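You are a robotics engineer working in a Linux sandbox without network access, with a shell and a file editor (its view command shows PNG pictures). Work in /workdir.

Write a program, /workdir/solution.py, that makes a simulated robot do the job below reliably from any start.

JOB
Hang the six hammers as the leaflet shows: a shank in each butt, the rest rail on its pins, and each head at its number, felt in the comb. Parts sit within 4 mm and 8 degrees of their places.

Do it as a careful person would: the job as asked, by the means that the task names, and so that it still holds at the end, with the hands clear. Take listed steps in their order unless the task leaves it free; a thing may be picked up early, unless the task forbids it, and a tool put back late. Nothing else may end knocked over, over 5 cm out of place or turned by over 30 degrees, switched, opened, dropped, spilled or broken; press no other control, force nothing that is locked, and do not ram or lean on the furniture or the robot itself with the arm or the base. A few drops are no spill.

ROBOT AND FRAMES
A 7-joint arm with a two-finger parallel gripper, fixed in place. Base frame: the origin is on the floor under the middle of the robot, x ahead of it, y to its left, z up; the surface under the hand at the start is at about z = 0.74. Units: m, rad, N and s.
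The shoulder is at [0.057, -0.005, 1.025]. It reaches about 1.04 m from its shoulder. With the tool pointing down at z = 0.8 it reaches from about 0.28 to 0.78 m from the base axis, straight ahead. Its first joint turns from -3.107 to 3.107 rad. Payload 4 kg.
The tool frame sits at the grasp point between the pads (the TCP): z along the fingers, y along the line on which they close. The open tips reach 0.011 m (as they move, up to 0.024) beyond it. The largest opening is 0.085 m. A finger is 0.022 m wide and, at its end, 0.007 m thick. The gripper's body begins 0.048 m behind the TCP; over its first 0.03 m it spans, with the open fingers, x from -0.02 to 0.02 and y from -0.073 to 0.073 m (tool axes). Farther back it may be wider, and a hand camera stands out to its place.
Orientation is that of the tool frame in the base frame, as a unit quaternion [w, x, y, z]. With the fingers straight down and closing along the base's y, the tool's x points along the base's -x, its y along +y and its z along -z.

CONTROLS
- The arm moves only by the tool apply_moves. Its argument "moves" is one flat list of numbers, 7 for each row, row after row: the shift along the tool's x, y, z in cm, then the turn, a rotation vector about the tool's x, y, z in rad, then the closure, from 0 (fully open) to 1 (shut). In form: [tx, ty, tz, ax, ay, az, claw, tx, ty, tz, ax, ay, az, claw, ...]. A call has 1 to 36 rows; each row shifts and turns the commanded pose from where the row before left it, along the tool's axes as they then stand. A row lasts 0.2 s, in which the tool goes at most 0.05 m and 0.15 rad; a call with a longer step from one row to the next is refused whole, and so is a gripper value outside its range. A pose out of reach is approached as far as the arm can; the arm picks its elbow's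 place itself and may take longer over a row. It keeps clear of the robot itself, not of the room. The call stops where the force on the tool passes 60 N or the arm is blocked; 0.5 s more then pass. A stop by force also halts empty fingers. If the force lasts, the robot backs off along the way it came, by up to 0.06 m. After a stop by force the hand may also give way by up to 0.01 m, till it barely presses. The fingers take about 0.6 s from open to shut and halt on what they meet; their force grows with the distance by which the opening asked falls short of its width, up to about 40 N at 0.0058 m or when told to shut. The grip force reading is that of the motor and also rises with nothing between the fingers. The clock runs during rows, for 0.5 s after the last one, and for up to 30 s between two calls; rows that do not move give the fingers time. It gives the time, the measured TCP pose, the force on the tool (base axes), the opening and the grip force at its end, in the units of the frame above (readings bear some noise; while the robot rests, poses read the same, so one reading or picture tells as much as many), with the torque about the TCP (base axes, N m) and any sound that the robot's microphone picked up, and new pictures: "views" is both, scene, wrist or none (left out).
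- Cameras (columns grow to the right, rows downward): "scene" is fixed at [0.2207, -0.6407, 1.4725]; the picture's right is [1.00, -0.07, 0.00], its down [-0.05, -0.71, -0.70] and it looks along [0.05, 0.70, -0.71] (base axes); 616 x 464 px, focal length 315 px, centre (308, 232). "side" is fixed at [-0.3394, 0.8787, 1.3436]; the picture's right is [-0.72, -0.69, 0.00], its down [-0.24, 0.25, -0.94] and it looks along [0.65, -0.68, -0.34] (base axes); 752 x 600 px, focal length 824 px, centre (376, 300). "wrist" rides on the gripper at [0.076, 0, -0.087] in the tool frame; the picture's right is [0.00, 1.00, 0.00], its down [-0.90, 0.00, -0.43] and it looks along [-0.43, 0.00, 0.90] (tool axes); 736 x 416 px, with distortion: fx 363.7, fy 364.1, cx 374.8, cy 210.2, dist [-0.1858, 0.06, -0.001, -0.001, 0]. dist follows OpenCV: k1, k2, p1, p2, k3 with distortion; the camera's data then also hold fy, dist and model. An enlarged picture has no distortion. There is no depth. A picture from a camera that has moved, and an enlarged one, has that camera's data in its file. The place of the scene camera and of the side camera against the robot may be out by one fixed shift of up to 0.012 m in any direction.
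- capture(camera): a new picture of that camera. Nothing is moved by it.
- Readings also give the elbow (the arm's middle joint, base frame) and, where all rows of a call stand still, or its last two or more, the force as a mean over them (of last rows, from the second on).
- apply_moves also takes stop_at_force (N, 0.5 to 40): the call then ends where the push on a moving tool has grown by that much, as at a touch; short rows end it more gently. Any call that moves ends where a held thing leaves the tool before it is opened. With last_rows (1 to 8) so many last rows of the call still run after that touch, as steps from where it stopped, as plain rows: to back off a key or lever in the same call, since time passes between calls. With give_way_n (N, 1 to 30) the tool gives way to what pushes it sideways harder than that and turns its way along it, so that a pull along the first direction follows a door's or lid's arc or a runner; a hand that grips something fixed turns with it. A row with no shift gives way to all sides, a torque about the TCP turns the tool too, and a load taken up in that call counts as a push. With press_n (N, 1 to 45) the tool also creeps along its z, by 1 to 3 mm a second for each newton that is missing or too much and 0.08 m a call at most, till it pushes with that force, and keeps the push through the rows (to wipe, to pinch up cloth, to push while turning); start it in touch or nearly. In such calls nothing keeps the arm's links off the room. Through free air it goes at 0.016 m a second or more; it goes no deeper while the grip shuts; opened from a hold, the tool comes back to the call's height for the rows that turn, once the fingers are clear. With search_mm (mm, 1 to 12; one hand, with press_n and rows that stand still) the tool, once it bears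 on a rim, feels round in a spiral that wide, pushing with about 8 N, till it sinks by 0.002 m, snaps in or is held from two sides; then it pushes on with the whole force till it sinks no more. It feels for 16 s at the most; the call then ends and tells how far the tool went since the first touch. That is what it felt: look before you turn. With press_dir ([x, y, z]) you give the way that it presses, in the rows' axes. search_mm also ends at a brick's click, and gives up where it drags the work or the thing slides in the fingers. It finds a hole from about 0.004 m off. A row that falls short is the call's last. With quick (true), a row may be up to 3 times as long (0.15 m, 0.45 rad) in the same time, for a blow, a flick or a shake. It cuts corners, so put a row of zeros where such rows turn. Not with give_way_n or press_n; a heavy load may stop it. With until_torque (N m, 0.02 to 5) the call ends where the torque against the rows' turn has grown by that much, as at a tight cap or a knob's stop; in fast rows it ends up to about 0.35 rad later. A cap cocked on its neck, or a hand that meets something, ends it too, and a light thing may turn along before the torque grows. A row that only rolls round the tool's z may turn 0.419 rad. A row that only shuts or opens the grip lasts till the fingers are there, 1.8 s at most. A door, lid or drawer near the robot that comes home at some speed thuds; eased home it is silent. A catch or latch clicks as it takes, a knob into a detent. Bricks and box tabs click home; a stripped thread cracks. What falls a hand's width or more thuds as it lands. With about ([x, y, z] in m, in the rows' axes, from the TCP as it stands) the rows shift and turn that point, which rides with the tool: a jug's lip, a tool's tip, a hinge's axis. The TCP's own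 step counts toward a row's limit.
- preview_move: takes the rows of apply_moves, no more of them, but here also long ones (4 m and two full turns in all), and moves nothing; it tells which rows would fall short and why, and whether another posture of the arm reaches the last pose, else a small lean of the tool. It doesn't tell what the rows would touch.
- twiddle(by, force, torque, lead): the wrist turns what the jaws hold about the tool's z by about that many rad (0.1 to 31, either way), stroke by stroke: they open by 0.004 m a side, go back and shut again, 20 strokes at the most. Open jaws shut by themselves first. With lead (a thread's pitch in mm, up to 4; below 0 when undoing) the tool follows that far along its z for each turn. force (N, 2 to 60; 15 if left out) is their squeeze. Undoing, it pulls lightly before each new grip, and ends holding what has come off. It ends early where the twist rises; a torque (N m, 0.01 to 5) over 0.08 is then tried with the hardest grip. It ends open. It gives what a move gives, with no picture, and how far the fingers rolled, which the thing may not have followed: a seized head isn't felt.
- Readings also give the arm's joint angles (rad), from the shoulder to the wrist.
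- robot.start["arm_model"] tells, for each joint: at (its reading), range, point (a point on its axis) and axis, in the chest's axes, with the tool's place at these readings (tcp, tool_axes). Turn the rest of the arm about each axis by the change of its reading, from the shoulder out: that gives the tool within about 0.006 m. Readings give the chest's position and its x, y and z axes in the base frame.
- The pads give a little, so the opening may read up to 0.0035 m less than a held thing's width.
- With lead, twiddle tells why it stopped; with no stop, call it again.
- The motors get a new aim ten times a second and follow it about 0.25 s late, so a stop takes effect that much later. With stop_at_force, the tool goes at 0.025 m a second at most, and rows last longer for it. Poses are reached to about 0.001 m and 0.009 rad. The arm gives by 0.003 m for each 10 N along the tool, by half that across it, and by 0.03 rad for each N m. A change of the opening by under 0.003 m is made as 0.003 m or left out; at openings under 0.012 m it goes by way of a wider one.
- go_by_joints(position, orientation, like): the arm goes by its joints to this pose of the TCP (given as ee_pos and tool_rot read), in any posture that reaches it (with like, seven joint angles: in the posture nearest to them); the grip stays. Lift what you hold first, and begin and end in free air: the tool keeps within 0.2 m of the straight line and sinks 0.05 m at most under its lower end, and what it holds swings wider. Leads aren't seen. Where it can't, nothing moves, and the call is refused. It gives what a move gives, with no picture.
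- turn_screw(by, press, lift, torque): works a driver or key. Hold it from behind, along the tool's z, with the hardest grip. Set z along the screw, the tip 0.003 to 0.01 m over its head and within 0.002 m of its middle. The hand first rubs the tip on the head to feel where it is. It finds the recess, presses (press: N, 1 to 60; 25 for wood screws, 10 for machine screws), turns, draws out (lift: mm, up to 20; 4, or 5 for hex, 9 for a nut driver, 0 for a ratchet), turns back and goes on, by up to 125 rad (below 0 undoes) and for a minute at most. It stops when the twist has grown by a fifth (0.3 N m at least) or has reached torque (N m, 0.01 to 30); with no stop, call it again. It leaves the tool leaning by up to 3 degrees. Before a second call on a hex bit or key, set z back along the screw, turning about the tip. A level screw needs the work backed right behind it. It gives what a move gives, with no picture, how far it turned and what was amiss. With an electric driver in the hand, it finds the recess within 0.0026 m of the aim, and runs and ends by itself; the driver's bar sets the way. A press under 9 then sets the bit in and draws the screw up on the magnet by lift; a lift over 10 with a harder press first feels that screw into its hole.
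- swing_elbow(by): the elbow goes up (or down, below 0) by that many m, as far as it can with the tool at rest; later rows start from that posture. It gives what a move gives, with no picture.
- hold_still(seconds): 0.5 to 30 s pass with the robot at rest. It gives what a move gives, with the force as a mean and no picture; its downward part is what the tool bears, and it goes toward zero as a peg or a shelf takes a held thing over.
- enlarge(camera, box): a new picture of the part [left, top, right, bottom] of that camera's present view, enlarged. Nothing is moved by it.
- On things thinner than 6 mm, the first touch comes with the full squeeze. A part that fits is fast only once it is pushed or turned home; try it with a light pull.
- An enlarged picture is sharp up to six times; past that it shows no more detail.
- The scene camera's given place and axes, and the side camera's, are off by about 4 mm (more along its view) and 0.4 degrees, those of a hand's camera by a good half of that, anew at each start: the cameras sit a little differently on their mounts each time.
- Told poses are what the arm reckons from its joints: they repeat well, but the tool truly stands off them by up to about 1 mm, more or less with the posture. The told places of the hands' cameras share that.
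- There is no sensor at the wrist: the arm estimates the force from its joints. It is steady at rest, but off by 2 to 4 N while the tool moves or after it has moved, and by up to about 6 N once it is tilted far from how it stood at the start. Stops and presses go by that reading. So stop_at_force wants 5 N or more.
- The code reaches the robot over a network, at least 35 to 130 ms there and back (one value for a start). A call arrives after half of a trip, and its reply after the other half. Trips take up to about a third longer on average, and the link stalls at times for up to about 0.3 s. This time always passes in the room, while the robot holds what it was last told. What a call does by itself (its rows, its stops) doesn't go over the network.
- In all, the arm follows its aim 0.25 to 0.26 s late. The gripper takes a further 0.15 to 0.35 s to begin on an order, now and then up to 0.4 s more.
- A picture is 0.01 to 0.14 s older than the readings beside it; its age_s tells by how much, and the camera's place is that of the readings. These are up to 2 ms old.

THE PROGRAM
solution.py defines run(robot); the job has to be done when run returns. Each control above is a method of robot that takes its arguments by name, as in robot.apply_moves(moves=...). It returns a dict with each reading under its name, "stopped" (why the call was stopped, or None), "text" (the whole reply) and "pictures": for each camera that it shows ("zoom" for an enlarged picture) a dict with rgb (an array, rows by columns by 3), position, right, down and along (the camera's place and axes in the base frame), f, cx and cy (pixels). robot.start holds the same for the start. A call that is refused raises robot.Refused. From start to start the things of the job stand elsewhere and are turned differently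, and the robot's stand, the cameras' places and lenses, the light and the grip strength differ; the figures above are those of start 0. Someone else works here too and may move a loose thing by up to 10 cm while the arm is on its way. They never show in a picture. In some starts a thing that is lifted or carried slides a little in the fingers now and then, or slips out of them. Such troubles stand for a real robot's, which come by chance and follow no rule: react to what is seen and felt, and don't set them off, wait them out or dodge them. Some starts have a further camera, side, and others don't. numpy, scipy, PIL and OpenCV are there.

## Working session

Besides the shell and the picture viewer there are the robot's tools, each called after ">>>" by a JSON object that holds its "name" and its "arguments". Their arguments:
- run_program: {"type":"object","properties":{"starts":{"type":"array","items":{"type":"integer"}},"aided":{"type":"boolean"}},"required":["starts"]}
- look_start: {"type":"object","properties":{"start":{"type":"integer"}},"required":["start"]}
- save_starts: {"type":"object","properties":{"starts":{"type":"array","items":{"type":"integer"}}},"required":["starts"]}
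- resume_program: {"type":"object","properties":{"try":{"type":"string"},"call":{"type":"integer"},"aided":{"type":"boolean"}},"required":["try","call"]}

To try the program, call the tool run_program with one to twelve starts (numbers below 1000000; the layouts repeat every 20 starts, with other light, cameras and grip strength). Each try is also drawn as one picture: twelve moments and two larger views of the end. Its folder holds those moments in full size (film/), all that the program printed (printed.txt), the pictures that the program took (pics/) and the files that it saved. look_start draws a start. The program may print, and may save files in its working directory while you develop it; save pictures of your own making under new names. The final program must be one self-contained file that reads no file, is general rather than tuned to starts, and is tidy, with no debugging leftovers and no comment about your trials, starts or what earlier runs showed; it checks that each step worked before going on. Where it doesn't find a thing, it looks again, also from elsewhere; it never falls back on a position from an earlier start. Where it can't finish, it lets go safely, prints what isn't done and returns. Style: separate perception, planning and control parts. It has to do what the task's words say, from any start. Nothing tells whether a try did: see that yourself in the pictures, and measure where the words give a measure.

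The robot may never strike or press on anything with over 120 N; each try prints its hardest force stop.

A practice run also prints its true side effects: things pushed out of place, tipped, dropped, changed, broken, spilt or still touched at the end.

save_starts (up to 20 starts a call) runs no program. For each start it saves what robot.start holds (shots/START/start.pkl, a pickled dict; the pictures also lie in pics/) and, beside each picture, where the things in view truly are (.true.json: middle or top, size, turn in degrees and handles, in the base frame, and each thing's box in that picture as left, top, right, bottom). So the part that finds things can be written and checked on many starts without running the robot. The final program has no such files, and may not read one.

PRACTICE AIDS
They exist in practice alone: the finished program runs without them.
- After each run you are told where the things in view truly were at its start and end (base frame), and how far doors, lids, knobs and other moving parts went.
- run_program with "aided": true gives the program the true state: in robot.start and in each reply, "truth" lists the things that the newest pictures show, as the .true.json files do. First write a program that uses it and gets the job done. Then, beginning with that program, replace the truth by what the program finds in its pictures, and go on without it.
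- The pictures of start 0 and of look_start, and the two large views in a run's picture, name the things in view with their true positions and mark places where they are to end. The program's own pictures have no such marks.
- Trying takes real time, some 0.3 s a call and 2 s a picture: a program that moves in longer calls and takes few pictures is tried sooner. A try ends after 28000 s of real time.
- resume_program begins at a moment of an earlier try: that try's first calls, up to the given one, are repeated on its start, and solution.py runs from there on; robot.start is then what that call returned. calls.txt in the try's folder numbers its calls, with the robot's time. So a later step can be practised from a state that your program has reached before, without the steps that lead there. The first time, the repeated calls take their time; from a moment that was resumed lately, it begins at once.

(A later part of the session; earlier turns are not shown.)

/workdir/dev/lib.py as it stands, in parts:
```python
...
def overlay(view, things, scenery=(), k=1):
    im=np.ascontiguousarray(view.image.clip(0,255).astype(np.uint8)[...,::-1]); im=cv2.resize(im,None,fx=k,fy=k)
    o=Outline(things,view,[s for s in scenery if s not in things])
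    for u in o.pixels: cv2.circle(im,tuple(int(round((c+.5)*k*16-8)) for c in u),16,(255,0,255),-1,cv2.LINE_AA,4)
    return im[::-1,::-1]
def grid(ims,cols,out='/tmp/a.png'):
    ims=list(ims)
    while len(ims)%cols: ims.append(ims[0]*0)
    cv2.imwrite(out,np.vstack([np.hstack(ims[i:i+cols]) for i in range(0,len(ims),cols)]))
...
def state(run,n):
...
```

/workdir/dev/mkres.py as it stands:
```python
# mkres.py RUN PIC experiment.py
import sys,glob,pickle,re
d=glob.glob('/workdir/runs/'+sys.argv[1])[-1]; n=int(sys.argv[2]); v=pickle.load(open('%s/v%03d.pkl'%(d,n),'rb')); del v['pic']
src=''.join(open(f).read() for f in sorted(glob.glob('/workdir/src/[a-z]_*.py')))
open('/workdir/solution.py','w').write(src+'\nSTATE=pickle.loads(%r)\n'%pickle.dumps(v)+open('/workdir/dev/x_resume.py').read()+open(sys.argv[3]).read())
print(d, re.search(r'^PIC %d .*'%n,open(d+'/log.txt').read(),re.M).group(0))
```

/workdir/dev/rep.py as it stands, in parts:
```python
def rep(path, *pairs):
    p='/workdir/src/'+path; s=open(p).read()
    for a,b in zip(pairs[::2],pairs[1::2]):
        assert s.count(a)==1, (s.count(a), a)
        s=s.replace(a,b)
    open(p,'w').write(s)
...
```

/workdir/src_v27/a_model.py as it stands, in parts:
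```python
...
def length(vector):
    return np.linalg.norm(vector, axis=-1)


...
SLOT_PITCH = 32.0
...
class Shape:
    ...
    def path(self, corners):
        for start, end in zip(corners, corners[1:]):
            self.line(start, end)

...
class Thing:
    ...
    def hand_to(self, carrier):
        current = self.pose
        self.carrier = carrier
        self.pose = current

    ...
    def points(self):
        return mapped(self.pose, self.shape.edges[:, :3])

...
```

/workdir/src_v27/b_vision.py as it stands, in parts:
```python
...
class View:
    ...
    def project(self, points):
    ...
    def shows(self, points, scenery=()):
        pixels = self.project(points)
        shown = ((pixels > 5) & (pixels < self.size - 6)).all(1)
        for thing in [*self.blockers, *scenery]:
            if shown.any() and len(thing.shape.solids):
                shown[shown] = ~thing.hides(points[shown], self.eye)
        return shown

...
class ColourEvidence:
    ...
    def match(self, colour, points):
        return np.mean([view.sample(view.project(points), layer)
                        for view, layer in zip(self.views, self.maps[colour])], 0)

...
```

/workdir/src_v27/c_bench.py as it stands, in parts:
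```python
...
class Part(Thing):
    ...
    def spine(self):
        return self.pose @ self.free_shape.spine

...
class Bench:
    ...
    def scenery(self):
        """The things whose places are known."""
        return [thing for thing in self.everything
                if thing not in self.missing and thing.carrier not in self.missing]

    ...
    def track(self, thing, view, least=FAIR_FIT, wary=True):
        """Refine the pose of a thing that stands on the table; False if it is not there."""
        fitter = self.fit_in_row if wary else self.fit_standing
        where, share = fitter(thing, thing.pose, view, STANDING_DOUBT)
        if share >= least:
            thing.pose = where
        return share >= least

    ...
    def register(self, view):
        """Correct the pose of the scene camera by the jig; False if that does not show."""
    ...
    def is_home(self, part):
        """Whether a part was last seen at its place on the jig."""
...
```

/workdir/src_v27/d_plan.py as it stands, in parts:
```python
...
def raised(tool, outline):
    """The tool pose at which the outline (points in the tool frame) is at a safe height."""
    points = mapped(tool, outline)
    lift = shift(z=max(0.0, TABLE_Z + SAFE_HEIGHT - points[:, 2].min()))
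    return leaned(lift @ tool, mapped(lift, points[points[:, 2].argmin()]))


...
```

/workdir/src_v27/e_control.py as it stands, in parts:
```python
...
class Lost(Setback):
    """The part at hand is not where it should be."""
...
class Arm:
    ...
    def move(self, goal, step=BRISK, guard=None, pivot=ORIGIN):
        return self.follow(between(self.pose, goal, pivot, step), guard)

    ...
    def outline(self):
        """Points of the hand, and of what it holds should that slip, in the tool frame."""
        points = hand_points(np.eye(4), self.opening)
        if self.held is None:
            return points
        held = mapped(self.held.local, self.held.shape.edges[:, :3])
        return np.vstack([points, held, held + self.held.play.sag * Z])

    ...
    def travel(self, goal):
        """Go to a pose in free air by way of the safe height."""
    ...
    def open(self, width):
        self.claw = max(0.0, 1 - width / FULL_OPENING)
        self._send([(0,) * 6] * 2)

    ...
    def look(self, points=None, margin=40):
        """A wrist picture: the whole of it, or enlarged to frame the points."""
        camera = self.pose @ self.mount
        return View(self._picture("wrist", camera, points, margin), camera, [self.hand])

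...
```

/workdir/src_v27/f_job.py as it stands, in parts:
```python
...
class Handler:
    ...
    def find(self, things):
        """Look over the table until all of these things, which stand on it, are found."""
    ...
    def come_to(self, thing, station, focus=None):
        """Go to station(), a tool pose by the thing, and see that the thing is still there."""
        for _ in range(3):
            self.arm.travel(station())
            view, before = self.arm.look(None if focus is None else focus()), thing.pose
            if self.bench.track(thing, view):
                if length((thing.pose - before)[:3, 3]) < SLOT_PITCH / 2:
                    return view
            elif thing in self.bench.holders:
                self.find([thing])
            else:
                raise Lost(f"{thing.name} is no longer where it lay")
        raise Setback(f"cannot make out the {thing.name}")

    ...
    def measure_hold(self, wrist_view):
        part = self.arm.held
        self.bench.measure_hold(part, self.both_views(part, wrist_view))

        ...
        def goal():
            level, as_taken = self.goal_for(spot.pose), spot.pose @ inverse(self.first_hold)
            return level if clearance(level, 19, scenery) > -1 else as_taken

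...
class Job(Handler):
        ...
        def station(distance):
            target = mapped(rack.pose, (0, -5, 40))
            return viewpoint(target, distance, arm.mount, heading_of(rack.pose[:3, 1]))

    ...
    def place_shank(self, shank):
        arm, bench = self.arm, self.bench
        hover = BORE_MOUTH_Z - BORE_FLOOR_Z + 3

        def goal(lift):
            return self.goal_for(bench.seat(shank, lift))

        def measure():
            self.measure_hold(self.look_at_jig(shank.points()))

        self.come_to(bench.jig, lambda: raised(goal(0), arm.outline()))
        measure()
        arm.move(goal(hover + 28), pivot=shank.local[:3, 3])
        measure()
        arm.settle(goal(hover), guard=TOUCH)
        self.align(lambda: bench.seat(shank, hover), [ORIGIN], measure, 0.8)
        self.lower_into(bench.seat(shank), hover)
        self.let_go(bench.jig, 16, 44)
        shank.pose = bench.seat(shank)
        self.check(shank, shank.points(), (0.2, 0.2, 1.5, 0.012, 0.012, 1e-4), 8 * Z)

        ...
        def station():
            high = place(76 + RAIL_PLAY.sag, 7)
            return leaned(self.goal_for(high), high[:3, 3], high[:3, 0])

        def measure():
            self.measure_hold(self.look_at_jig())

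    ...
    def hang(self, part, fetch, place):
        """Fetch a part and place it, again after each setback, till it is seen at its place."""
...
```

```bash
cd /workdir; cat src/a_model.py
```

```text
"""Hang six piano hammers on their jig: the shanks, the rest rail, then the heads by number.

The parts of the program, in order: geometry, models of the things, perception (the models'
edges are fitted to wrist pictures), planning (grips and waypoints), control, and the job.
Lengths are in mm and angles in rad; a pose is a 4 x 4 matrix.
"""
import collections
import contextlib
import functools
import itertools

import cv2
import numpy as np
from scipy.ndimage import gaussian_filter1d
from scipy.optimize import linear_sum_assignment
from scipy.spatial import ConvexHull
from scipy.spatial.transform import Rotation

# ======================================================================================
# Geometry
# ======================================================================================

X, Y, Z = np.eye(3)
ORIGIN = np.zeros(3)
DEGREE = np.pi / 180


def pose(offset=ORIGIN, rotvec=ORIGIN):
    matrix = np.eye(4)
    matrix[:3, :3] = Rotation.from_rotvec(rotvec).as_matrix()
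    matrix[:3, 3] = offset
    return matrix


def shift(x=0.0, y=0.0, z=0.0):
    matrix = np.eye(4)
    matrix[:3, 3] = x, y, z
    return matrix


def turn(axis, angle, about=ORIGIN):
    return pose(about, np.multiply(axis, angle)) @ shift(*np.negative(about))


def inverse(matrix):
    return np.linalg.inv(matrix)


def mapped(matrix, points):
    return np.asarray(points, float) @ matrix[:3, :3].T + matrix[:3, 3]


def rotvec_of(matrix):
    return Rotation.from_matrix(matrix[:3, :3]).as_rotvec()


def length(vector):
    return np.linalg.norm(vector, axis=-1)


def unit(vector):
    return vector / np.maximum(length(vector), 1e-9)[..., None]


def wrapped(angle):
    return (angle + np.pi) % (2 * np.pi) - np.pi


def heading_of(vector):
    return np.arctan2(vector[1], vector[0])


def angle_between(a, b):
    return np.arccos(np.clip(unit(a) @ unit(b), -1, 1))


def ramp(value, low, high):
    return np.clip((value - low) / (high - low), 0, 1)


# ======================================================================================
# Models. The x axis of jig, rack, heads and rail runs along the row from hammer 1 to 6;
# y points to the felt side. Jig, rack and stand have their origins on the table.
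# ======================================================================================

TABLE_Z, WORK_RADIUS = 740.0, 850.0
SLOT_PITCH = 32.0
SLOT_X = SLOT_PITCH * (np.arange(6) - 2.5)
BORE_Y, BORE_MOUTH_Z, BORE_FLOOR_Z = -5.0, 90.0, 73.5
PIN_X, PIN_Y, PIN_TOP_Z, CHEEK_TOP_Z = 115.0, -20.75, 138.0, 118.0
SHANK_LENGTH, SHANK_RADIUS = 105.0, 2.75
STAND_HOLES = [(x, y) for y in (-24.0, 24.0) for x in (-40.0, 0.0, 40.0)]
STAND_TOP_Z, STAND_FLOOR_Z = 30.6, 10.0
RACK_PEG_Y, RACK_HEAD_Z = -22.5, 40.2
TAIL_HALF, TAIL_END_Y, FELT_Y, FELT_TIP_Y, HUNG_HEAD_Z = 5.2, -12.0, 20.0, 65.0, 177.0
FELT_PROFILE = [(28.5, 0.77), (36.5, 0.935), (41.5, 0.98), (46.5, 0.95), (54.5, 0.745),
                (61.5, 0.39), (FELT_TIP_Y, 0)]
HEAD_MIDDLE_Y = (TAIL_END_Y + FELT_TIP_Y) / 2
RAIL_HALF_LENGTH, RAIL_HALF, RAIL_WIDTH, RAIL_MIDDLE_Y = 127.9, 8.0, 19.7, 1.9
PAD_LENGTH, PAD_HALF_WIDTH, PAD_THICKNESS, FULL_OPENING = 35.0, 11.0, 6.56, 85.2


class Shape:
    """A rigid model: points on its edges, the convex solids that fill it, coloured spots."""

    def __init__(self, spacing):
        self.spacing = spacing
        # Each row: point, tangent, radius (of a rod's outline), weight, depth of plain colour.
        self.edges = np.zeros((0, 9))
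        self.solids = np.zeros((0, 14, 4))  # bounding planes, normals outward
        self.colour = "pale"  # of the solids that are added next
        self.blocks = []  # (colour, corners) of each solid
        self.spots = []  # (colour, height, points in plan) while it stands on the table
        self.core = []  # (colour, points) that show their colour however it lies
        self.spine = np.eye(4)  # a frame at its middle, with x along its length

    def _add(self, points, tangents, radius, weight=None, plain=0.0):
        weight = weight or min(1.0, np.sqrt(4 / len(points)))
        rest = np.tile([radius, weight, plain], (len(points), 1))
        rows = np.hstack([points, np.broadcast_to(tangents, points.shape), rest])
        self.edges = np.vstack([self.edges, rows])

    def line(self, start, end, radius=0.0, weight=None):
        along = np.subtract(end, start, dtype=float)
        count = max(2, int(length(along) / self.spacing))
        parts = np.arange(1, count + 1) / (count + 1)
        self._add(start + np.outer(parts, along), unit(along), radius, weight)

    def path(self, corners):
        for start, end in zip(corners, corners[1:]):
            self.line(start, end)

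    def loop(self, corners):
        self.path(corners + corners[:1])

    def ring(self, centre, radius, degrees=range(0, 360, 30), weight=None, plain=0.0):
        angles = np.array(degrees) * DEGREE
        outward = np.column_stack([np.cos(angles), np.sin(angles), 0 * angles])
        self._add(centre + radius * outward, np.cross(Z, outward), 0.0, weight, plain)

    def solid(self, corners):
        planes = np.unique(ConvexHull(np.array(corners, float)).equations.round(5), axis=0)
        padded = np.resize(planes, self.solids.shape[1:])
        self.solids = np.concatenate([self.solids, padded[None]])
        self.blocks.append((self.colour, corners))

    def prism(self, x_range, profile):
        """A convex profile in (y, z), drawn out along x."""
        near, far = ([(x, y, z) for y, z in profile] for x in x_range)
        self.solid(near + far)
        self.loop(near)
        self.loop(far)
        for start, end in zip(near, far):
            self.line(start, end)

    def box(self, x_range, y_range, z_range):
        (y0, y1), (z0, z1) = y_range, z_range
        self.prism(x_range, [(y0, z0), (y1, z0), (y1, z1), (y0, z1)])

    def rod(self, x, y, z_range, radius):
        for side in (-radius, radius):
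            self.line((x, y, z_range[0]), (x, y, z_range[1]), side)
        angles = np.arange(8) * np.pi / 4
        self.solid([(x + radius * np.cos(a), y + radius * np.sin(a), z)
                    for a in angles for z in z_range])

    def comb(self, half_length, y_range, z_range, floors):
        """A bar with a notch for each head."""
        (y0, y1), (z0, z1) = y_range, z_range
        ends = np.r_[-half_length, np.add.outer(SLOT_X, [-7.15, 7.15]).ravel(), half_length]
        for left, right in ends.reshape(-1, 2):
            self.solid(lattice((left, right), y_range, z_range))
            self.loop([(left, y0, z1), (right, y0, z1), (right, y1, z1), (left, y1, z1)])
        for x, floor in zip(SLOT_X, floors):
            self.solid(lattice((x - 8, x + 8), y_range, (z0, floor)))
        for y in y_range:
            self.line((-half_length, y, z0), (half_length, y, z0))

    def paint(self, colour, z, xs, ys):
        self.spots.append((colour, z, lattice(xs, ys)))

    def dye(self, colour, *points):
        self.core.append((colour, np.vstack(points)))

    def surround(self, half_x, half_y):
        """The table that shows all round a thing that stands by itself."""
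        self.paint("table", 0, np.linspace(-half_x, half_x, 9), (-half_y, half_y))
        self.paint("table", 0, (-half_x, half_x), np.linspace(-half_y, half_y, 7)[1:-1])


def both(half, centre=0.0):
    return centre - half, centre + half


def lattice(*coordinates):
    return np.array(list(itertools.product(*map(np.atleast_1d, coordinates))), float)


def jig_shape():
    shape = Shape(5.0)
    shape.box(both(139.7), both(74.7), (0, 23.2))
    for side in (-1, 1):
        cheek = both(4.5, side * PIN_X)
        shape.prism(cheek, [(-54.7, 23.2), (64.3, 23.2), (46.7, 117.9), (-31.9, 117.9)])
        shape.prism(cheek, [(18.1, 117.9), (46.7, 117.9), (46.7, 174.9), (28.8, 174.9)])
        shape.rod(side * PIN_X, PIN_Y, (CHEEK_TOP_Z, PIN_TOP_Z - 3), 2.0)
    shape.box(both(110.5), (11.2, 32.9), (60, 81.9))
    shape.comb(110.5, (30.15, 45.25), (147.7, 175.9), 160.9 + 1.58 * np.arange(6))
    for x in SLOT_X:
        shape.box(both(6.0, x), (-11.9, 2.1), (75.3, 90.2))
        shape.ring((x, BORE_Y, 90.1), 4.0)
        shape.box(both(4.8, x), (-44.5, -36.1), (55, 76.0))
    shape.paint("pale", 23, np.linspace(-130, 130, 9), np.linspace(-66, 66, 5))
    shape.paint("pale", 82, np.linspace(-100, 100, 7), (22,))
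    shape.paint("pale", 165, np.linspace(-104, 104, 14), (38,))
    shape.surround(155, 90)
    return shape


def stand_shape():
    shape = Shape(4.0)
    shape.colour = "dark"
    shape.box(both(59.8), both(44.8), (0, STAND_TOP_Z))
    shape.paint("dark", STAND_TOP_Z, np.linspace(-53, 53, 6), np.linspace(-38, 38, 5))
    shape.surround(78, 63)
    return shape


def rack_shape():
    shape = Shape(4.0)
    shape.comb(98.8, (12.3, 27.4), (19.0, 39.3), [24.0] * 6)
    for x in SLOT_X:
        shape.rod(x, RACK_PEG_Y, (19.0, RACK_HEAD_Z + 1.5), SHANK_RADIUS)
    shape.colour = "dark"
    shape.box(both(104.4), both(46.85), (0, 19.0))
    shape.paint("dark", 19, np.linspace(-96, 96, 13), (-41, -28, -15))
    shape.paint("pale", 39, np.linspace(-96, 96, 7), (16, 23))
    shape.surround(120, 62)
    return shape


def shank_shape():
    """The origin is at the middle of the lower end; z runs along the shank."""
    shape = Shape(3.0)
    shape.rod(0, 0, (0.8, SHANK_LENGTH - 0.8), SHANK_RADIUS)
    shape.ring((0, 0, 0.8), SHANK_RADIUS)
    shape.ring((0, 0, SHANK_LENGTH - 0.8), SHANK_RADIUS)
    shape.dye("pale", lattice(0, 0, np.linspace(2, SHANK_LENGTH - 2, 15)))
    shape.spine = shift(z=SHANK_LENGTH / 2) @ turn(X, np.pi / 2) @ turn(Z, np.pi / 2)
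    return shape


def held_shank_shape():
    """A shank as the camera, on its -y side, sees it in the fingers: its ends count the most."""
    shape = Shape(5.0)
    shape.rod(0, 0, (0.8, SHANK_LENGTH - 0.8), SHANK_RADIUS)
    shape.ring((0, 0, 0.8), SHANK_RADIUS, range(210, 331, 15), 1.0, plain=4.0)
    shape.ring((0, 0, SHANK_LENGTH - 0.8), SHANK_RADIUS, range(30, 151, 15), 1.0)
    return shape


def felt_half(number):
    """Half the thickness of a head's felt; head 1 is the thickest."""
    return 16 - 1.6 * (number - 1)


def head_shape(number):
    """The origin is on the bore's axis, half way through the tail."""
    shape, half = Shape(2.0), felt_half(number)
    shape.colour = "dark"
    shape.box(both(TAIL_HALF), (TAIL_END_Y, FELT_Y), both(TAIL_HALF))
    shape.colour = "white"
    upper = np.array([(FELT_Y, max(5.4, 0.39 * half))] + [(y, z * half) for y, z in FELT_PROFILE])
    felt = np.vstack([upper, upper[-2::-1] * (1, -1)])
    core = (felt[2:-2] - (FELT_Y, 0)) * (0.767, 0.6) + (FELT_Y, 0)
    cover = (felt[1:-1] - (FELT_Y, 0)) * (0.92, 0.85) + (FELT_Y, 0)
    for side in (-1, 1):
        shape.path([(side * 5.25, y, z) for y, z in felt])
        shape.path([(side * 5.05, y, z) for y, z in core])
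    shape.solid([(x, y, side * z) for x in both(5.25) for side in (-1, 1)
                 for y, z in upper[[0, 1, 3, 5, 6, 7]]])
    shape.dye("white", [(0, y, z) for y, z in cover])
    shape.dye("dark", lattice(0, np.linspace(TAIL_END_Y + 2, FELT_Y - 2, 5), 0))
    shape.spine = shift(y=HEAD_MIDDLE_Y) @ turn(Z, np.pi / 2)
    return shape


def held_head_shape(number):
    """A head as the wrist camera sees it in the fingers: the edges across it count the most."""
    shape = head_shape(number)
    for y, z in ((TAIL_END_Y, -TAIL_HALF), (TAIL_END_Y, TAIL_HALF), (FELT_Y, TAIL_HALF)):
        shape.line((-TAIL_HALF, y, z), (TAIL_HALF, y, z), weight=1.5)
    shape.ring((0, 0, -TAIL_HALF), SHANK_RADIUS + 0.15, weight=1.0)
    return shape


def rail_shape():
    """The origin is at the middle of the wood; the holes run along z."""
    shape = Shape(4.0)
    shape.box(both(RAIL_HALF_LENGTH), both(7.9), both(RAIL_HALF))
    shape.colour = "green"
    shape.box(both(103.3), (7.9, 11.75), both(6.8))
    for x, z in itertools.product(both(PIN_X), both(RAIL_HALF)):
        shape.ring((x, 0, z), 2.25)
    shape.paint("pale", 12, np.linspace(-122, 122, 25), (-2, 2))
    shape.paint("table", 8, (-150, -144, -138, 138, 144, 150), (-3, 3))
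    shape.surround(140, 30)
    shape.dye("pale", lattice(np.linspace(-124, 124, 9), -4, both(5)))
    shape.dye("green", lattice(np.linspace(-100, 100, 6), 10.3, both(5)))
    return shape


def fingertip_depth(opening):
    """How far the fingertips reach beyond the tool's origin."""
    return np.sqrt(57.15 ** 2 - (opening / 2 - 5.2) ** 2) - 33


def pads_shape(opening):
    """The edges of the finger pads that the wrist camera sees, in the tool frame."""
    shape = Shape(2.0)
    tip, x = fingertip_depth(opening) - 1, PAD_HALF_WIDTH
    for side in (-1, 1):
        inner, seam, outer = side * (opening / 2 + np.array([0, 1.58, PAD_THICKNESS]))
        for edge_x, y in ((-x, inner), (x, inner), (x, seam), (x, outer)):
            shape.line((edge_x, y, tip - PAD_LENGTH), (edge_x, y, tip))
        shape.line((-x, inner, tip), (x, inner, tip))
        shape.line((x, inner, tip), (x, outer, tip))
        shape.line((x, seam, tip - PAD_LENGTH), (x, outer, tip - PAD_LENGTH))
    return shape


@functools.lru_cache(maxsize=None)
def gripper_shape(opening):
    """Fingers, linkage and palm in the tool frame."""
    shape = Shape(4.0)
    tip, inner = fingertip_depth(opening), opening / 2
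    for side in (-1, 1):
        finger = [(inner, tip), (inner + 9, tip), (inner + 14, tip - 5), (inner + 14, tip - 42),
                  (inner, tip - 42)]
        link = [(inner + 2, tip - 42), (inner + 19, tip - 40), (inner + 29, tip - 48),
                (max(68, inner + 31), -68), (60, -90), (min(inner + 2, 12), -70)]
        shape.prism(both(PAD_HALF_WIDTH), [(side * y, z) for y, z in finger])
        shape.prism(both(20), [(side * y, z) for y, z in link])
    shape.box(both(20), both(38), (-78, -48))
    return shape


def wrist_shape():
    """What stands behind the palm, the camera included, in the tool frame."""
    shape = Shape(10.0)
    shape.box(both(40), both(40), (-150, -72))
    shape.box((-62, -40), both(22), (-125, -80))
    shape.box((58, 98), both(18), (-120, -76))
    shape.box(both(50), both(50), (-350, -150))
    return shape


class Thing:
    """A shape at a pose, which is kept relative to whatever carries the thing."""

    def __init__(self, name, shape, local=None, carrier=None):
        self.name, self.shape, self.carrier = name, shape, carrier
        self.local = np.eye(4) if local is None else local

    @property
    def pose(self):
        return self.local if self.carrier is None else self.carrier.pose @ self.local

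    @pose.setter
    def pose(self, value):
        self.local = value if self.carrier is None else inverse(self.carrier.pose) @ value

    def hand_to(self, carrier):
        current = self.pose
        self.carrier = carrier
        self.pose = current

    def at(self, where):
        return Thing(self.name, self.shape, where)

    def points(self):
        return mapped(self.pose, self.shape.edges[:, :3])

    def distance_to(self, points):
        """A lower bound of each point's distance from the thing; negative inside."""
        planes = self.shape.solids
        local = mapped(inverse(self.pose), points)
        heights = np.tensordot(local, planes[..., :3], (1, 2)) + planes[..., 3]
        return heights.max(2).min(1)

    def hides(self, points, eye):
        """Which of the points cannot be seen from the eye for this thing."""
        planes, to_local = self.shape.solids, inverse(self.pose)
        local = mapped(to_local, points)
        height = np.tensordot(local, planes[..., :3], (1, 2)) + planes[..., 3] + 0.25
        rise = np.tensordot(mapped(to_local, eye) - local, planes[..., :3], (1, 2))
        crossing = -height / np.where(np.abs(rise) < 1e-9, 1e-9, rise)
        enter = np.where(rise <= -1e-9, crossing, 0).max(2, initial=0)
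        leave = np.where(rise > -1e-9, crossing, 1).min(2, initial=1)
        return (enter < leave).any(1)
```

```bash
cd /workdir; cat > dev/t19.py <<'E'
exec(open('/workdir/dev/lib.py').read())
import re,os,collections
R=collections.defaultdict(list)
for d in sorted(glob.glob('/workdir/runs/026_*')+glob.glob('/workdir/runs/028_*')):
    ctx=None
    for l in open(d+'/log.txt'):
        if l.startswith('== '):
            w=l.split(); ctx=(w[1],' '.join(w[2:])) if w[1].startswith(('place','fetch','inspect','read')) else None
        m=re.match(r'PIC (\d+)',l)
        if m and ctx:
            b,hand,held,w,s,T=state(os.path.basename(d),int(m.group(1)))
            th={'place':b.jig,'inspe':b.jig,'read_':b.rack}.get(ctx[0][:5]) or {'fetch_shank':b.stand,'fetch_head':b.rack,'fetch_rail':b.rail}[ctx[0]]
            R[ctx[0]].append(w.shows(th.points()).mean())
            ctx=ctx if ctx[0]=='fetch_rail' else None
for k,v in R.items(): print(k,len(v),np.percentile(v,(0,10,50,100)))
E
python dev/t19.py; grep -n -A8 "== fetch_shank shank 6" runs/028_start306/log.txt | cut -c1-150
```

```text
read_heads 11 [1. 1. 1. 1.]
fetch_shank 66 [0.69 0.82 0.96 1.  ]
place_shank 66 [0.85 0.92 1.   1.  ]
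fetch_rail 24 [0.61 0.82 0.97 1.  ]
place_rail 11 [0.7  0.76 0.83 0.86]
fetch_head 66 [0.4  0.47 0.57 0.83]
place_head 66 [0.85 0.92 0.99 1.  ]
inspect 11 [0.99 1.   1.   1.  ]
265:== fetch_shank shank 6
266-  mv 2   [782.9 152.3 953.4] F [-2.4 -0.8  1. ] op 18.8 S715 e0.2 q 0.31 1.04 0.33 0.49 -0.22 1.43 -0.26   
267-  mv 9   [564.9 343.3 966.2] F [-0.2 -1.   0.9] op 18.8 S591 e0.1 q 0.78 0.62 0.26 1.29 -0.08 1.01 -0.30   
268-  mv 3   [566.7 345.  895. ] F [-0.4 -1.7  2.2] op 18.8 S570 e0.1 q 0.78 0.70 0.24 1.39 -0.09 0.84 -0.31   
269-PIC 38 f=605 t=215 call 147
270-   fit  stand q=0.81 [-0.1  0.4  0.2] [-0.   0.1  0.1] 1
271-   fit shank  q=0.70 [-0.  0. -0.] [-0.1  0.   0. ] 1
272-  mv 2   [565.9 344.6 894.4] F [ 0.1 -0.8  2.1] op 18.8 S565 e0.1 q 0.78 0.69 0.24 1.41 -0.09 0.82 -0.30   
273-  mv 11 g [566.2 344.3 845.4] F [-0.8 -0.7  0.9] op 18.8 S557 e0.1 q 0.78 0.76 0.24 1.45 -0.12 0.72 -0.28   
```

```bash
cd /workdir; cat dev/rep.py; python - <<'E'
exec(open('/workdir/dev/rep.py').read())
rep('src/f_job.py','''        """Go to station(), a tool pose by the thing, and see that the thing is still there."""
        for _ in range(3):
            self.arm.travel(station())
            view, before = self.arm.look(None if focus is None else focus()), thing.pose
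            if self.bench.track(thing, view):
                if length((thing.pose - before)[:3, 3]) < SLOT_PITCH / 2:
                    return view
            elif thing in self.bench.holders:
                self.find([thing])
            else:
                raise Lost(f"{thing.name} is no longer where it lay")
''','''        """Go to station(), a tool pose by the thing, and see that the thing is still there:
        from the station or, if the camera looks past the thing there, from above."""
        is_holder, just_found = thing in self.bench.holders, False
        for _ in range(4):
            self.arm.travel(station())
            view, before = self.arm.look(None if focus is None else focus()), thing.pose
            out_of_sight = is_holder and view.shows(thing.points()).mean() < 0.3
            if out_of_sight and just_found:
                return view
            if not out_of_sight and self.bench.track(thing, view):
                if length((thing.pose - before)[:3, 3]) < SLOT_PITCH / 2:
                    return view
            elif is_holder:
                self.find([thing])
                just_found = True
            else:
                raise Lost(f"{thing.name} is no longer where it lay")
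''')
rep('src/f_job.py','''        self.come_to(bench.jig, lambda: raised(goal(0), arm.outline()))
        measure()
        arm.move(goal(hover + 28)''','''        self.come_to(bench.jig, lambda: raised(goal(0), arm.outline()))
        self.measure_hold(arm.look(shank.points()))
        arm.move(goal(hover + 28)''')
E
cat dev/x_drop.py | head -30
cat > dev/x_306.py <<'E'
def experiment(job):
    b=job.bench; s=b.shanks[5]
    for t in b.shanks[:5]: t.hand_to(b.jig)
    b.missing.add(s)
    job.hang(s,job.fetch_shank,job.place_shank); print('home',b.is_home(s))
E
python dev/mkres.py 028_start306 38 dev/x_306.py; sed -n 160,172p runs/027_start306/calls.txt
```

```text
def rep(path, *pairs):
    p='/workdir/src/'+path; s=open(p).read()
    for a,b in zip(pairs[::2],pairs[1::2]):
        assert s.count(a)==1, (s.count(a), a)
        s=s.replace(a,b)
    open(p,'w').write(s)
def cut(path, a, b, new):
    p='/workdir/src/'+path; s=open(p).read(); i=s.index(a); j=s.index(b,i) if b else len(s)
    open(p,'w').write(s[:i]+new+s[j:])

def work(s):
    arm,b=s.arm,s.bench; s.survey(); rng=np.random.default_rng(int(arm.pose[0,3]*1000+b.jig.pose[0,3]*100)); out=[]
    def drop(goal,frac):
        part=arm.held; o=arm.outline(); up,over=raised(arm.pose,o),raised(goal,o)
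        path=between(arm.pose,up,ORIGIN,FAST)+between(up,over,ORIGIN,FAST,twist_between(up,over) if abs(twist_between(up,over))<1 else 0)
        steps=[inverse(a)@c for a,c in zip([arm.pose,*path],path)]; k=int(frac*len(steps)); rows=[]
        for i,st in enumerate(steps[:k+3]): rows+=[*st[:3,3]/10,*rotvec_of(st),1. if i<k else .7]
        arm.held=None; arm.claw=.7; arm._note(arm.robot.apply_moves(moves=[float(x) for x in rows],views='none')); part.hand_to(None); b.missing.add(part); L('DROP',part.name,frac,arm.pose[:3,3])
    for slot,f in enumerate((0,.15,.3,.45,.6,.8)):
        try: s.fetch_shank(slot); drop(s.goal_for(s.butt(slot)),f)
        except (Setback,ValueError) as e: print(e)
    s.read_heads()
    for slot,f in enumerate((.8,.6,.45,.3,.15,0)):
        s.hung_shanks[slot]=Thing('x',None,shift(SLOT_X[slot],BORE_Y,BORE_FLOOR_Z))
        try: s.fetch_head(slot); drop(s.goal_for(s.shank_top(slot)),f)
        except Setback as e: print(e)
    arm.open(85)
    for t in(b.stand,b.rack,b.jig):
        for k in (0,70):
            s.look_from_above(t.pose[:3,3]+k*unit(t.pose[:3,3]*(1,1,0))*0,380,heading_of(t.pose[:3,3])+k*DEGREE)
Job.work=work
/workdir/runs/028_start306 PIC 38 f=605 t=215 call 147
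160 222.1 s apply_moves
161 222.2 s enlarge
162 223.3 s apply_moves
163 226.3 s apply_moves
164 227.3 s apply_moves
165 228.9 s apply_moves
166 230.9 s apply_moves
167 232.3 s apply_moves
168 233.5 s apply_moves
169 235.3 s apply_moves
170 240.7 s apply_moves
171 240.8 s capture
172 240.9 s enlargeTraceback (most recent call last):
  File "<stdin>", line 2, in <module>
  File "<string>", line 2, in rep
FileNotFoundError: [Errno 2] No such file or directory: '/workdir/src/src/f_job.py'
```

```bash
cd /workdir; python - <<'E'
exec(open('/workdir/dev/rep.py').read())
rep('f_job.py','''        """Go to station(), a tool pose by the thing, and see that the thing is still there."""
        for _ in range(3):
            self.arm.travel(station())
            view, before = self.arm.look(None if focus is None else focus()), thing.pose
            if self.bench.track(thing, view):
                if length((thing.pose - before)[:3, 3]) < SLOT_PITCH / 2:
                    return view
            elif thing in self.bench.holders:
                self.find([thing])
            else:
                raise Lost(f"{thing.name} is no longer where it lay")
''','''        """Go to station(), a tool pose by the thing, and see that the thing is still there:
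        from the station or, if the camera looks past the thing there, from above."""
        is_holder, just_found = thing in self.bench.holders, False
        for _ in range(4):
            self.arm.travel(station())
            view, before = self.arm.look(None if focus is None else focus()), thing.pose
            out_of_sight = is_holder and view.shows(thing.points()).mean() < 0.3
            if out_of_sight and just_found:
                return view
            if not out_of_sight and self.bench.track(thing, view):
                if length((thing.pose - before)[:3, 3]) < SLOT_PITCH / 2:
                    return view
            elif is_holder:
                self.find([thing])
                just_found = True
            else:
                raise Lost(f"{thing.name} is no longer where it lay")
''')
rep('f_job.py','''        self.come_to(bench.jig, lambda: raised(goal(0), arm.outline()))
        measure()
        arm.move(goal(hover + 28)''','''        self.come_to(bench.jig, lambda: raised(goal(0), arm.outline()))
        self.measure_hold(arm.look(shank.points()))
        arm.move(goal(hover + 28)''')
E
python dev/mkres.py 028_start306 38 dev/x_306.py
```

```text
/workdir/runs/028_start306 PIC 38 f=605 t=215 call 147
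```

>>> {"name": "resume_program", "arguments": {"try": "027_start306", "call": 169, "aided": true}}

```text
start 306: the program ran to its end; ended at 693 s after 333 calls; force stops 0; side effects: none; picture: runs/029_start306/film.png
truly, at the start (base frame, m): hammer jig middle [0.776, 0.104, 0.828], turned 84.0 degrees; hammer shank middle [0.523, 0.331, 0.802], turned -73.0 degrees; felt hammer head middle [0.557, 0.122, 0.779], turned -68.0 degrees; hammer shank middle [0.568, 0.345, 0.802], turned -73.0 degrees; felt hammer head middle [0.605, 0.004, 0.779], turned -68.0 degrees; hammer shank middle [0.534, 0.293, 0.802], turned -73.0 degrees; felt hammer head middle [0.581, 0.063, 0.779], turned -68.0 degrees; hammer shank middle [0.58, 0.307, 0.802], turned -73.0 degrees; felt hammer head middle [0.545, 0.152, 0.779], turned -68.0 degrees; hammer shank middle [0.546, 0.255, 0.802], turned -73.0 degrees; felt hammer head middle [0.593, 0.033, 0.779], turned -68.0 degrees; hammer shank middle [0.592, 0.269, 0.802], turned -73.0 degrees; felt hammer head middle [0.569, 0.093, 0.779], turned -68.0 degrees; hammer rest rail middle [0.744, -0.208, 0.748], turned -118.0 degrees; head rack middle [0.571, 0.076, 0.761], turned -68.0 degrees
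truly, at the end (base frame, m): hammer jig middle [0.776, 0.104, 0.828], turned 84.0 degrees; hammer shank middle [0.779, 0.088, 0.866], turned -127.0 degrees; felt hammer head middle [0.557, 0.122, 0.779], turned -68.0 degrees; hammer shank middle [0.788, 0.183, 0.866], turned -51.0 degrees; felt hammer head middle [0.605, 0.004, 0.779], turned -68.0 degrees; hammer shank middle [0.776, 0.056, 0.866], turned -110.0 degrees; felt hammer head middle [0.581, 0.063, 0.779], turned -68.0 degrees; hammer shank middle [0.785, 0.152, 0.866], turned -90.0 degrees; felt hammer head middle [0.545, 0.152, 0.779], turned -68.0 degrees; hammer shank middle [0.773, 0.024, 0.866], turned -108.0 degrees; felt hammer head middle [0.593, 0.033, 0.779], turned -68.0 degrees; hammer shank middle [0.782, 0.12, 0.866], turned -89.0 degrees; felt hammer head middle [0.569, 0.093, 0.779], turned -68.0 degrees; hammer rest rail middle [0.744, -0.208, 0.748], turned -118.0 degrees; leaflet middle [0.99, 0.105, 0.873], turned -91.0 degrees; head rack middle [0.571, 0.076, 0.761], turned -68.0 degrees
t=327 pic 22 call 61 setback: shank 6 does not go home
t=357 pic 33 call 94 setback: shank 6 does not go home
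t=379 pic 42 call 119 setback: shank 6 does not go home
t=455 pic 53 call 158 setback: shank 6 slipped out of the fingers
t=545 pic 75 call 220 setback: shank 6 does not go home
t=575 pic 86 call 251 setback: shank 6 does not go home
t=597 pic 95 call 274 setback: shank 6 does not go home
home True
end t=693 pics 114 calls 330
```

```bash
cd /workdir; awk '/== place_shank/{n++} n>=1 && n<=2' runs/029_start306/log.txt | sed 's/ S[0-9]* e[0-9.]* q[-0-9. ]*//' | cut -c1-170 | head -150
```

```text
== place_shank shank 6
  mv 20   [ 769.   184.5 1065.7] F [ 1.5 -0.6  1.9] op 5.3held@jig [ 78.9  -4.1 216.1] [ -0.1  -0.1 179.8]  
PIC 12 f=363 t=301 call 32
== find 
  mv 9   [ 639.5   85.4 1166.1] F [-0.9 -0.3  1.9] op 5.3held@jig [-40.  167.3 319.6] [  -4.3   39.9 -162. ]  
PIC 13 f=363 t=303 call 34
PIC 14 f=807 t=303 call 35
   fit    jig q=0.68 [-0.6  0.6 -0.3] [ 0.1  0.  -0. ] 1
  mv 9   [ 768.9  184.7 1064.8] F [ 0.8 -1.6  1.6] op 5.3held@jig [ 78.9  -4.1 215.5] [  0.4  -0.1 179.9]  
PIC 15 f=363 t=306 call 37
PIC 16 f=459 t=306 call 38
   fit    jig q=0.73 [10.8  8.   4.8] [-0.3  0.   0.3] aside
   hold shank  q=0.75 [ 0.   0.8 -1.4] [ 0.6 -0.   0. ] 2
   TRUE-est [ 0.4 -0.2  0.5] tilt 0 est 0.5
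  mv 6   [770.1 185.6 971.1] F [1.4 0.5 1.9] op 5.3held@jig [ 81.   -5.4 120.3] [ -0.3  -0.  179.8]  
PIC 17 f=464 t=309 call 41
   fit    jig q=0.77 [ 0.2 -0.1  0.4] [-0.1 -0.  -0.1] 1
   fit    jig q=0.75 [-0.1  0.3 -0.4] [0.1 0.1 0.1] aside
   hold shank  q=0.72 [-0.  -1.2 -0. ] [-0.6  0.  -0. ] 2
   TRUE-est [-0.2  0.7  0.4] tilt 1 est 0.8
  mv 7 g [769.5 184.  944. ] F [ 1.1 -0.3  2.9] op 5.3held@jig [79.3 -4.6 92.8] [   0.1    0.3 -179.7]  
  mv 2 g [769.7 185.6 944.5] F [ 0.4 -0.1  2.5] op 5.3held@jig [80.9 -4.6 93.3] [   0.1    0.3 -179.7]  
PIC 18 f=461 t=313 call 45
   fit    jig q=0.69 [ 0.4 -0.1  0.1] [-0. -0.  0.] 1
   fit    jig q=0.68 [-0.5 -0.  -0.3] [ 0.   0.1 -0.1] aside
   hold shank  q=0.72 [-0.  -3.8  0.2] [-2.  0.  0.] 2
   TRUE-est [-0.1  2.5  0.8] tilt 0 est 2.4
  mv 2 g [768.9 184.9 944.1] F [ 0.6 -0.6  1.1] op 5.3held@jig [79.2 -4.6 93.6] [  0.3   0.1 180. ]  
PIC 19 f=451 t=315 call 48
   fit    jig q=0.69 [ 0.   0.1 -0. ] [-0. -0. -0.] 1
   fit    jig q=0.68 [-0.  -0.2 -0. ] [ 0.  0. -0.] aside
   hold shank  q=0.50 [ 0.1  1.3 -0. ] [ 0.7 -0.  -0. ] 2
   TRUE-est [-0.6  2.3  0.4] tilt 2 est 0.7
  mv 2 g [769.1 185.3 943.3] F [ 1.6 -0.5  0.9] op 5.3held@jig [79.7 -5.3 92.6] [  0.3   0.3 180. ]  
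PIC 20 f=454 t=316 call 51
   fit    jig q=0.74 [-0.  -0.6  0.2] [-0.1 -0.   0.1] 1
   fit    jig q=0.68 [ 0.   0.7 -0.1] [ 0.1  0.  -0.1] aside
   fit    jig q=0.32 [0.6 1.1 1.1] [ 0. -0.  0.] aside
   fit    jig q=0.34 [0.5 1.2 1.2] [ 0. -0.  0.] aside
   hold shank  q=0.73 [-0.5 -3.6  0.2] [-1.9  0.3 -0. ] 2
   TRUE-est [0.2 3.5 0.3] tilt 1 est 1.8
  mv 2 g [769.6 185.3 943.1] F [ 0.9 -0.7  0.4] op 5.3held@jig [80.9 -4.6 92.8] [ -0.6  -0.5 179.9]  
PIC 21 f=445 t=319 call 54
   fit    jig q=0.72 [ 0.1  0.8 -0.3] [ 0.1  0.  -0. ] 1
   fit    jig q=0.68 [-0.2 -0.9  0.1] [-0.1 -0.   0. ] aside
   fit    jig q=0.31 [0.8 1.2 1.3] [-0. -0.  0.] aside
   fit    jig q=0.33 [0.5 1.2 1.3] [-0. -0. -0.] aside
   hold shank  q=0.54 [-0.3  3.9 -0.2] [ 1.8  0.2 -0. ] 2
   TRUE-est [0.5 1.3 1.1] tilt 3 est 1.6
  mv 2 g [768.2 185.4 943.4] F [2.5 0.4 1.3] op 5.3held@jig [79.7 -4.9 92.8] [  0.    0.2 179.9]  
PIC 22 f=455 t=321 call 57
   fit    jig q=0.70 [-0.1 -0.4  0.1] [-0.  -0.1 -0. ] 1
   fit    jig q=0.67 [0.2 0.5 0.1] [-0.   0.   0.1] aside
   fit    jig q=0.31 [0.6 1.  1.1] [-0. -0.  0.] aside
   fit    jig q=0.33 [0.5 1.1 1.3] [-0. -0.  0.] aside
   hold shank  q=0.69 [-0.2 -3.2  0.1] [-1.7  0.2 -0.1] 2
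   TRUE-est [0.1 2.8 0.3] tilt 2 est 1.7
  mv 2 g [769.1 185.4 943.6] F [0.6 0.3 1.9] op 5.3held@jig [79.9 -5.6 93.5] [  0.1   0.4 179.9]  
  mv 17 g [769.8 185.5 938.7] F [1.8 0.9 1.1] op 5.3held@jig [80.8 -7.  88.7] [ -0.5   0.9 179.9] stopped in row 9: the force on the tool  
  mv 3   [769.6 185.6 946.3] F [-0.1  0.5  1.8] op 5.3held@jig [80.1 -5.6 96.1] [  -0.1    0.  -180. ]  
!! SETBACK shank 6 does not go home
== place_shank shank 6
  mv 5   [ 769.3  185.3 1064.9] F [1.2 0.1 1.2] op 5.3held@jig [ 79.8  -5.1 214.7] [  -0.1    0.  -180. ]  
PIC 23 f=363 t=329 call 63
== find 
  mv 9   [ 638.1   86.7 1167. ] F [-0.8 -1.2  2.1] op 5.3held@jig [-39.2 174.7 322.2] [  -4.5   45.2 -161.4]  
PIC 24 f=363 t=331 call 65
PIC 25 f=813 t=331 call 66
   fit    jig q=0.70 [-0.9 -0.3 -0.2] [ 0.   0.1 -0. ] 1
  mv 9   [ 768.6  186.  1064.5] F [1.5 0.2 1. ] op 5.3held@jig [ 81.7  -4.4 214.7] [   0.5   -0.4 -179.8]  
PIC 26 f=363 t=334 call 68
PIC 27 f=447 t=334 call 69
   fit    jig q=0.74 [0.9 0.3 0.5] [-0.1 -0.1  0.1] aside
   hold shank  q=0.50 [1.2 1.7 0.2] [ 0.9 -0.6 -0. ] 2
   TRUE-est [0.1 1.8 1.4] tilt 3 est 1.1
  mv 6   [769.7 184.3 971.4] F [0.6 1.  2. ] op 5.3held@jig [ 79.4  -5.3 121.3] [  -0.1    0.1 -180. ]  
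PIC 28 f=451 t=337 call 72
   fit    jig q=0.80 [0.4 0.3 0.4] [-0.   0.1  0. ] 1
   fit    jig q=0.74 [-0.5 -0.5 -0.6] [ 0.1 -0.1 -0. ] aside
   hold shank  q=0.71 [ 0.2  1.1 -0. ] [ 0.5 -0.1  0. ] 2
   TRUE-est [-0.3  1.2 -0.1] tilt 2 est 0.4
  mv 7 g [768.7 185.2 943.2] F [1.9 0.1 1.5] op 5.3held@jig [79.4 -4.8 92.7] [  -0.1    0.1 -180. ]  
PIC 29 f=453 t=340 call 75
   fit    jig q=0.69 [ 0.5  0.1 -0.3] [-0.  -0.1  0.1] 1
   fit    jig q=0.69 [-0.4 -0.   0.4] [ 0.   0.1 -0. ] aside
   hold shank  q=0.75 [ 0.2  3.7 -0.1] [ 2.  -0.2  0. ] 2
   TRUE-est [-0.6 -0.1  1.4] tilt 1 est 1.9
  mv 2 g [768.8 186.  944.6] F [ 1.5 -0.1  0.9] op 5.3held@jig [80.  -5.1 93.5] [  0.3  -0.  179.9]  
PIC 30 f=463 t=342 call 78
   fit    jig q=0.71 [-0.2 -0.4  0.2] [-0.   0.1 -0. ] 1
   fit    jig q=0.67 [ 0.2  0.5 -0.3] [ 0. -0. -0.] aside
   fit    jig q=0.32 [0.2 0.8 0.7] [ 0. -0.  0.] aside
   fit    jig q=0.33 [0.5 1.2 1.3] [-0. -0.  0.] aside
   hold shank  q=0.65 [-0.1 -4.   0.2] [-2.3  0.   0. ] 2
   TRUE-est [-0.3  0.6  0.6] tilt 1 est 2.4
  mv 2 g [769.3 185.7 943.7] F [ 1.4 -0.4  0.6] op 5.3held@jig [80.6 -5.1 93.2] [   0.4    0.4 -180. ]  
PIC 31 f=452 t=344 call 81
   fit    jig q=0.73 [0.1 0.1 0.1] [-0.  -0.1  0. ] 1
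   fit    jig q=0.67 [-0.  -0.2 -0.1] [ 0. -0. -0.] aside
   fit    jig q=0.32 [0.6 1.1 1.2] [0. 0. 0.] aside
   fit    jig q=0.34 [0.6 1.3 1.4] [-0. -0.  0.] aside
   hold shank  q=0.54 [-1.  -4.   0.2] [-2.1  0.4  0.1] 2
   TRUE-est [0.1 3.  0.8] tilt 1 est 2.5
  mv 2 g [767.9 185.  942.1] F [ 1.4 -1.4  2. ] op 5.3held@jig [79.4 -4.6 92.4] [  -0.2   -0.1 -179.9]  
  mv 2 g [768.1 185.  942.7] F [ 1.8 -0.4  1.4] op 5.3held@jig [79.4 -4.5 93. ] [  -0.2    0.1 -179.9]  
PIC 32 f=442 t=347 call 85
   fit    jig q=0.72 [ 0.   0.5 -0.3] [ 0.1 -0.   0. ] 1
   fit    jig q=0.67 [-0.1 -0.7 -0. ] [-0.1  0.  -0.1] aside
   fit    jig q=0.28 [0.7 1.1 1.2] [-0.  0.  0.] aside
   fit    jig q=0.31 [0.6 1.  1.1] [-0. -0.  0.] aside
   hold shank  q=0.48 [ 0.5  0.4 -0. ] [ 0.2 -0.2 -0.1] 2
   TRUE-est [0.2 2.9 0.9] tilt 3 est 0.4
  mv 2 g [768.5 186.2 942.9] F [1.5 0.1 1.4] op 5.3held@jig [81.1 -5.8 93.5] [ -0.3   0.5 179.9]  
  mv 2 g [768.1 185.  941.7] F [1.3 0.6 2.1] op 5.3held@jig [79.9 -5.5 92.3] [ -0.3   0.5 179.9]  
PIC 33 f=443 t=350 call 89
   fit    jig q=0.72 [ 0.1 -0.2 -0.1] [-0.1 -0.  -0.1] 1
   fit    jig q=0.66 [-0.3 -0.2 -0.2] [0.  0.1 0. ] aside
   fit    jig q=0.28 [0.9 1.2 1.3] [0. 0. 0.] aside
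   fit    jig q=0.31 [0.5 1.  1.1] [-0.  0.  0.] aside
   hold shank  q=0.59 [ 0.   3.4 -0.1] [ 1.6  0.  -0. ] 2
   TRUE-est [-0.5  1.9  0.9] tilt 3 est 1.8
  mv 2 g [768.8 186.  944.5] F [1.  0.8 0.1] op 5.3held@jig [80.2 -5.1 94.3] [  0.2  -0.4 179.9]  
  mv 2 g [768.1 185.9 942.9] F [1.2 1.  1.3] op 5.3held@jig [80.1 -4.7 92.7] [  0.2  -0.2 179.9]  
  mv 17 g [767.9 185.2 939.1] F [ 2.4 -0.8  2. ] op 5.3held@jig [79.6 -5.2 89.1] [  0.    0.3 180. ] stopped in row 8: the force on the tool  
  mv 3   [767.6 185.6 946.6] F [1.8 0.5 1.3] op 5.3held@jig [80.2 -4.9 96.6] [   0.2   -0.3 -180. ]  
!! SETBACK shank 6 does not go home
```

```bash
cd /workdir; cat > dev/t20.py <<'E'
exec(open('/workdir/dev/lib.py').read())
ims=[]
for n in map(int,sys.argv[2:]):
    b,hand,held,w,s,T=state(sys.argv[1],n); held.shape=held.held_shape
    b.register(s)
    for v in (w,s):
        im=overlay(v,[held],b.scenery())
        if v is s: im=im[::-1,::-1]
        c=v.project(held.spine[:3,3]); 
        if v is w: c=v.size-c
        x=int(np.clip(c[0]-200,0,v.size[0]-400)); y=int(np.clip(c[1]-200,0,v.size[1]-400))
        ims.append(np.ascontiguousarray(im[y:y+400,x:x+400]))
grid(ims,4)
E
python dev/t20.py 029_start306 16 17 18 20
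```

```text
(no output)
```

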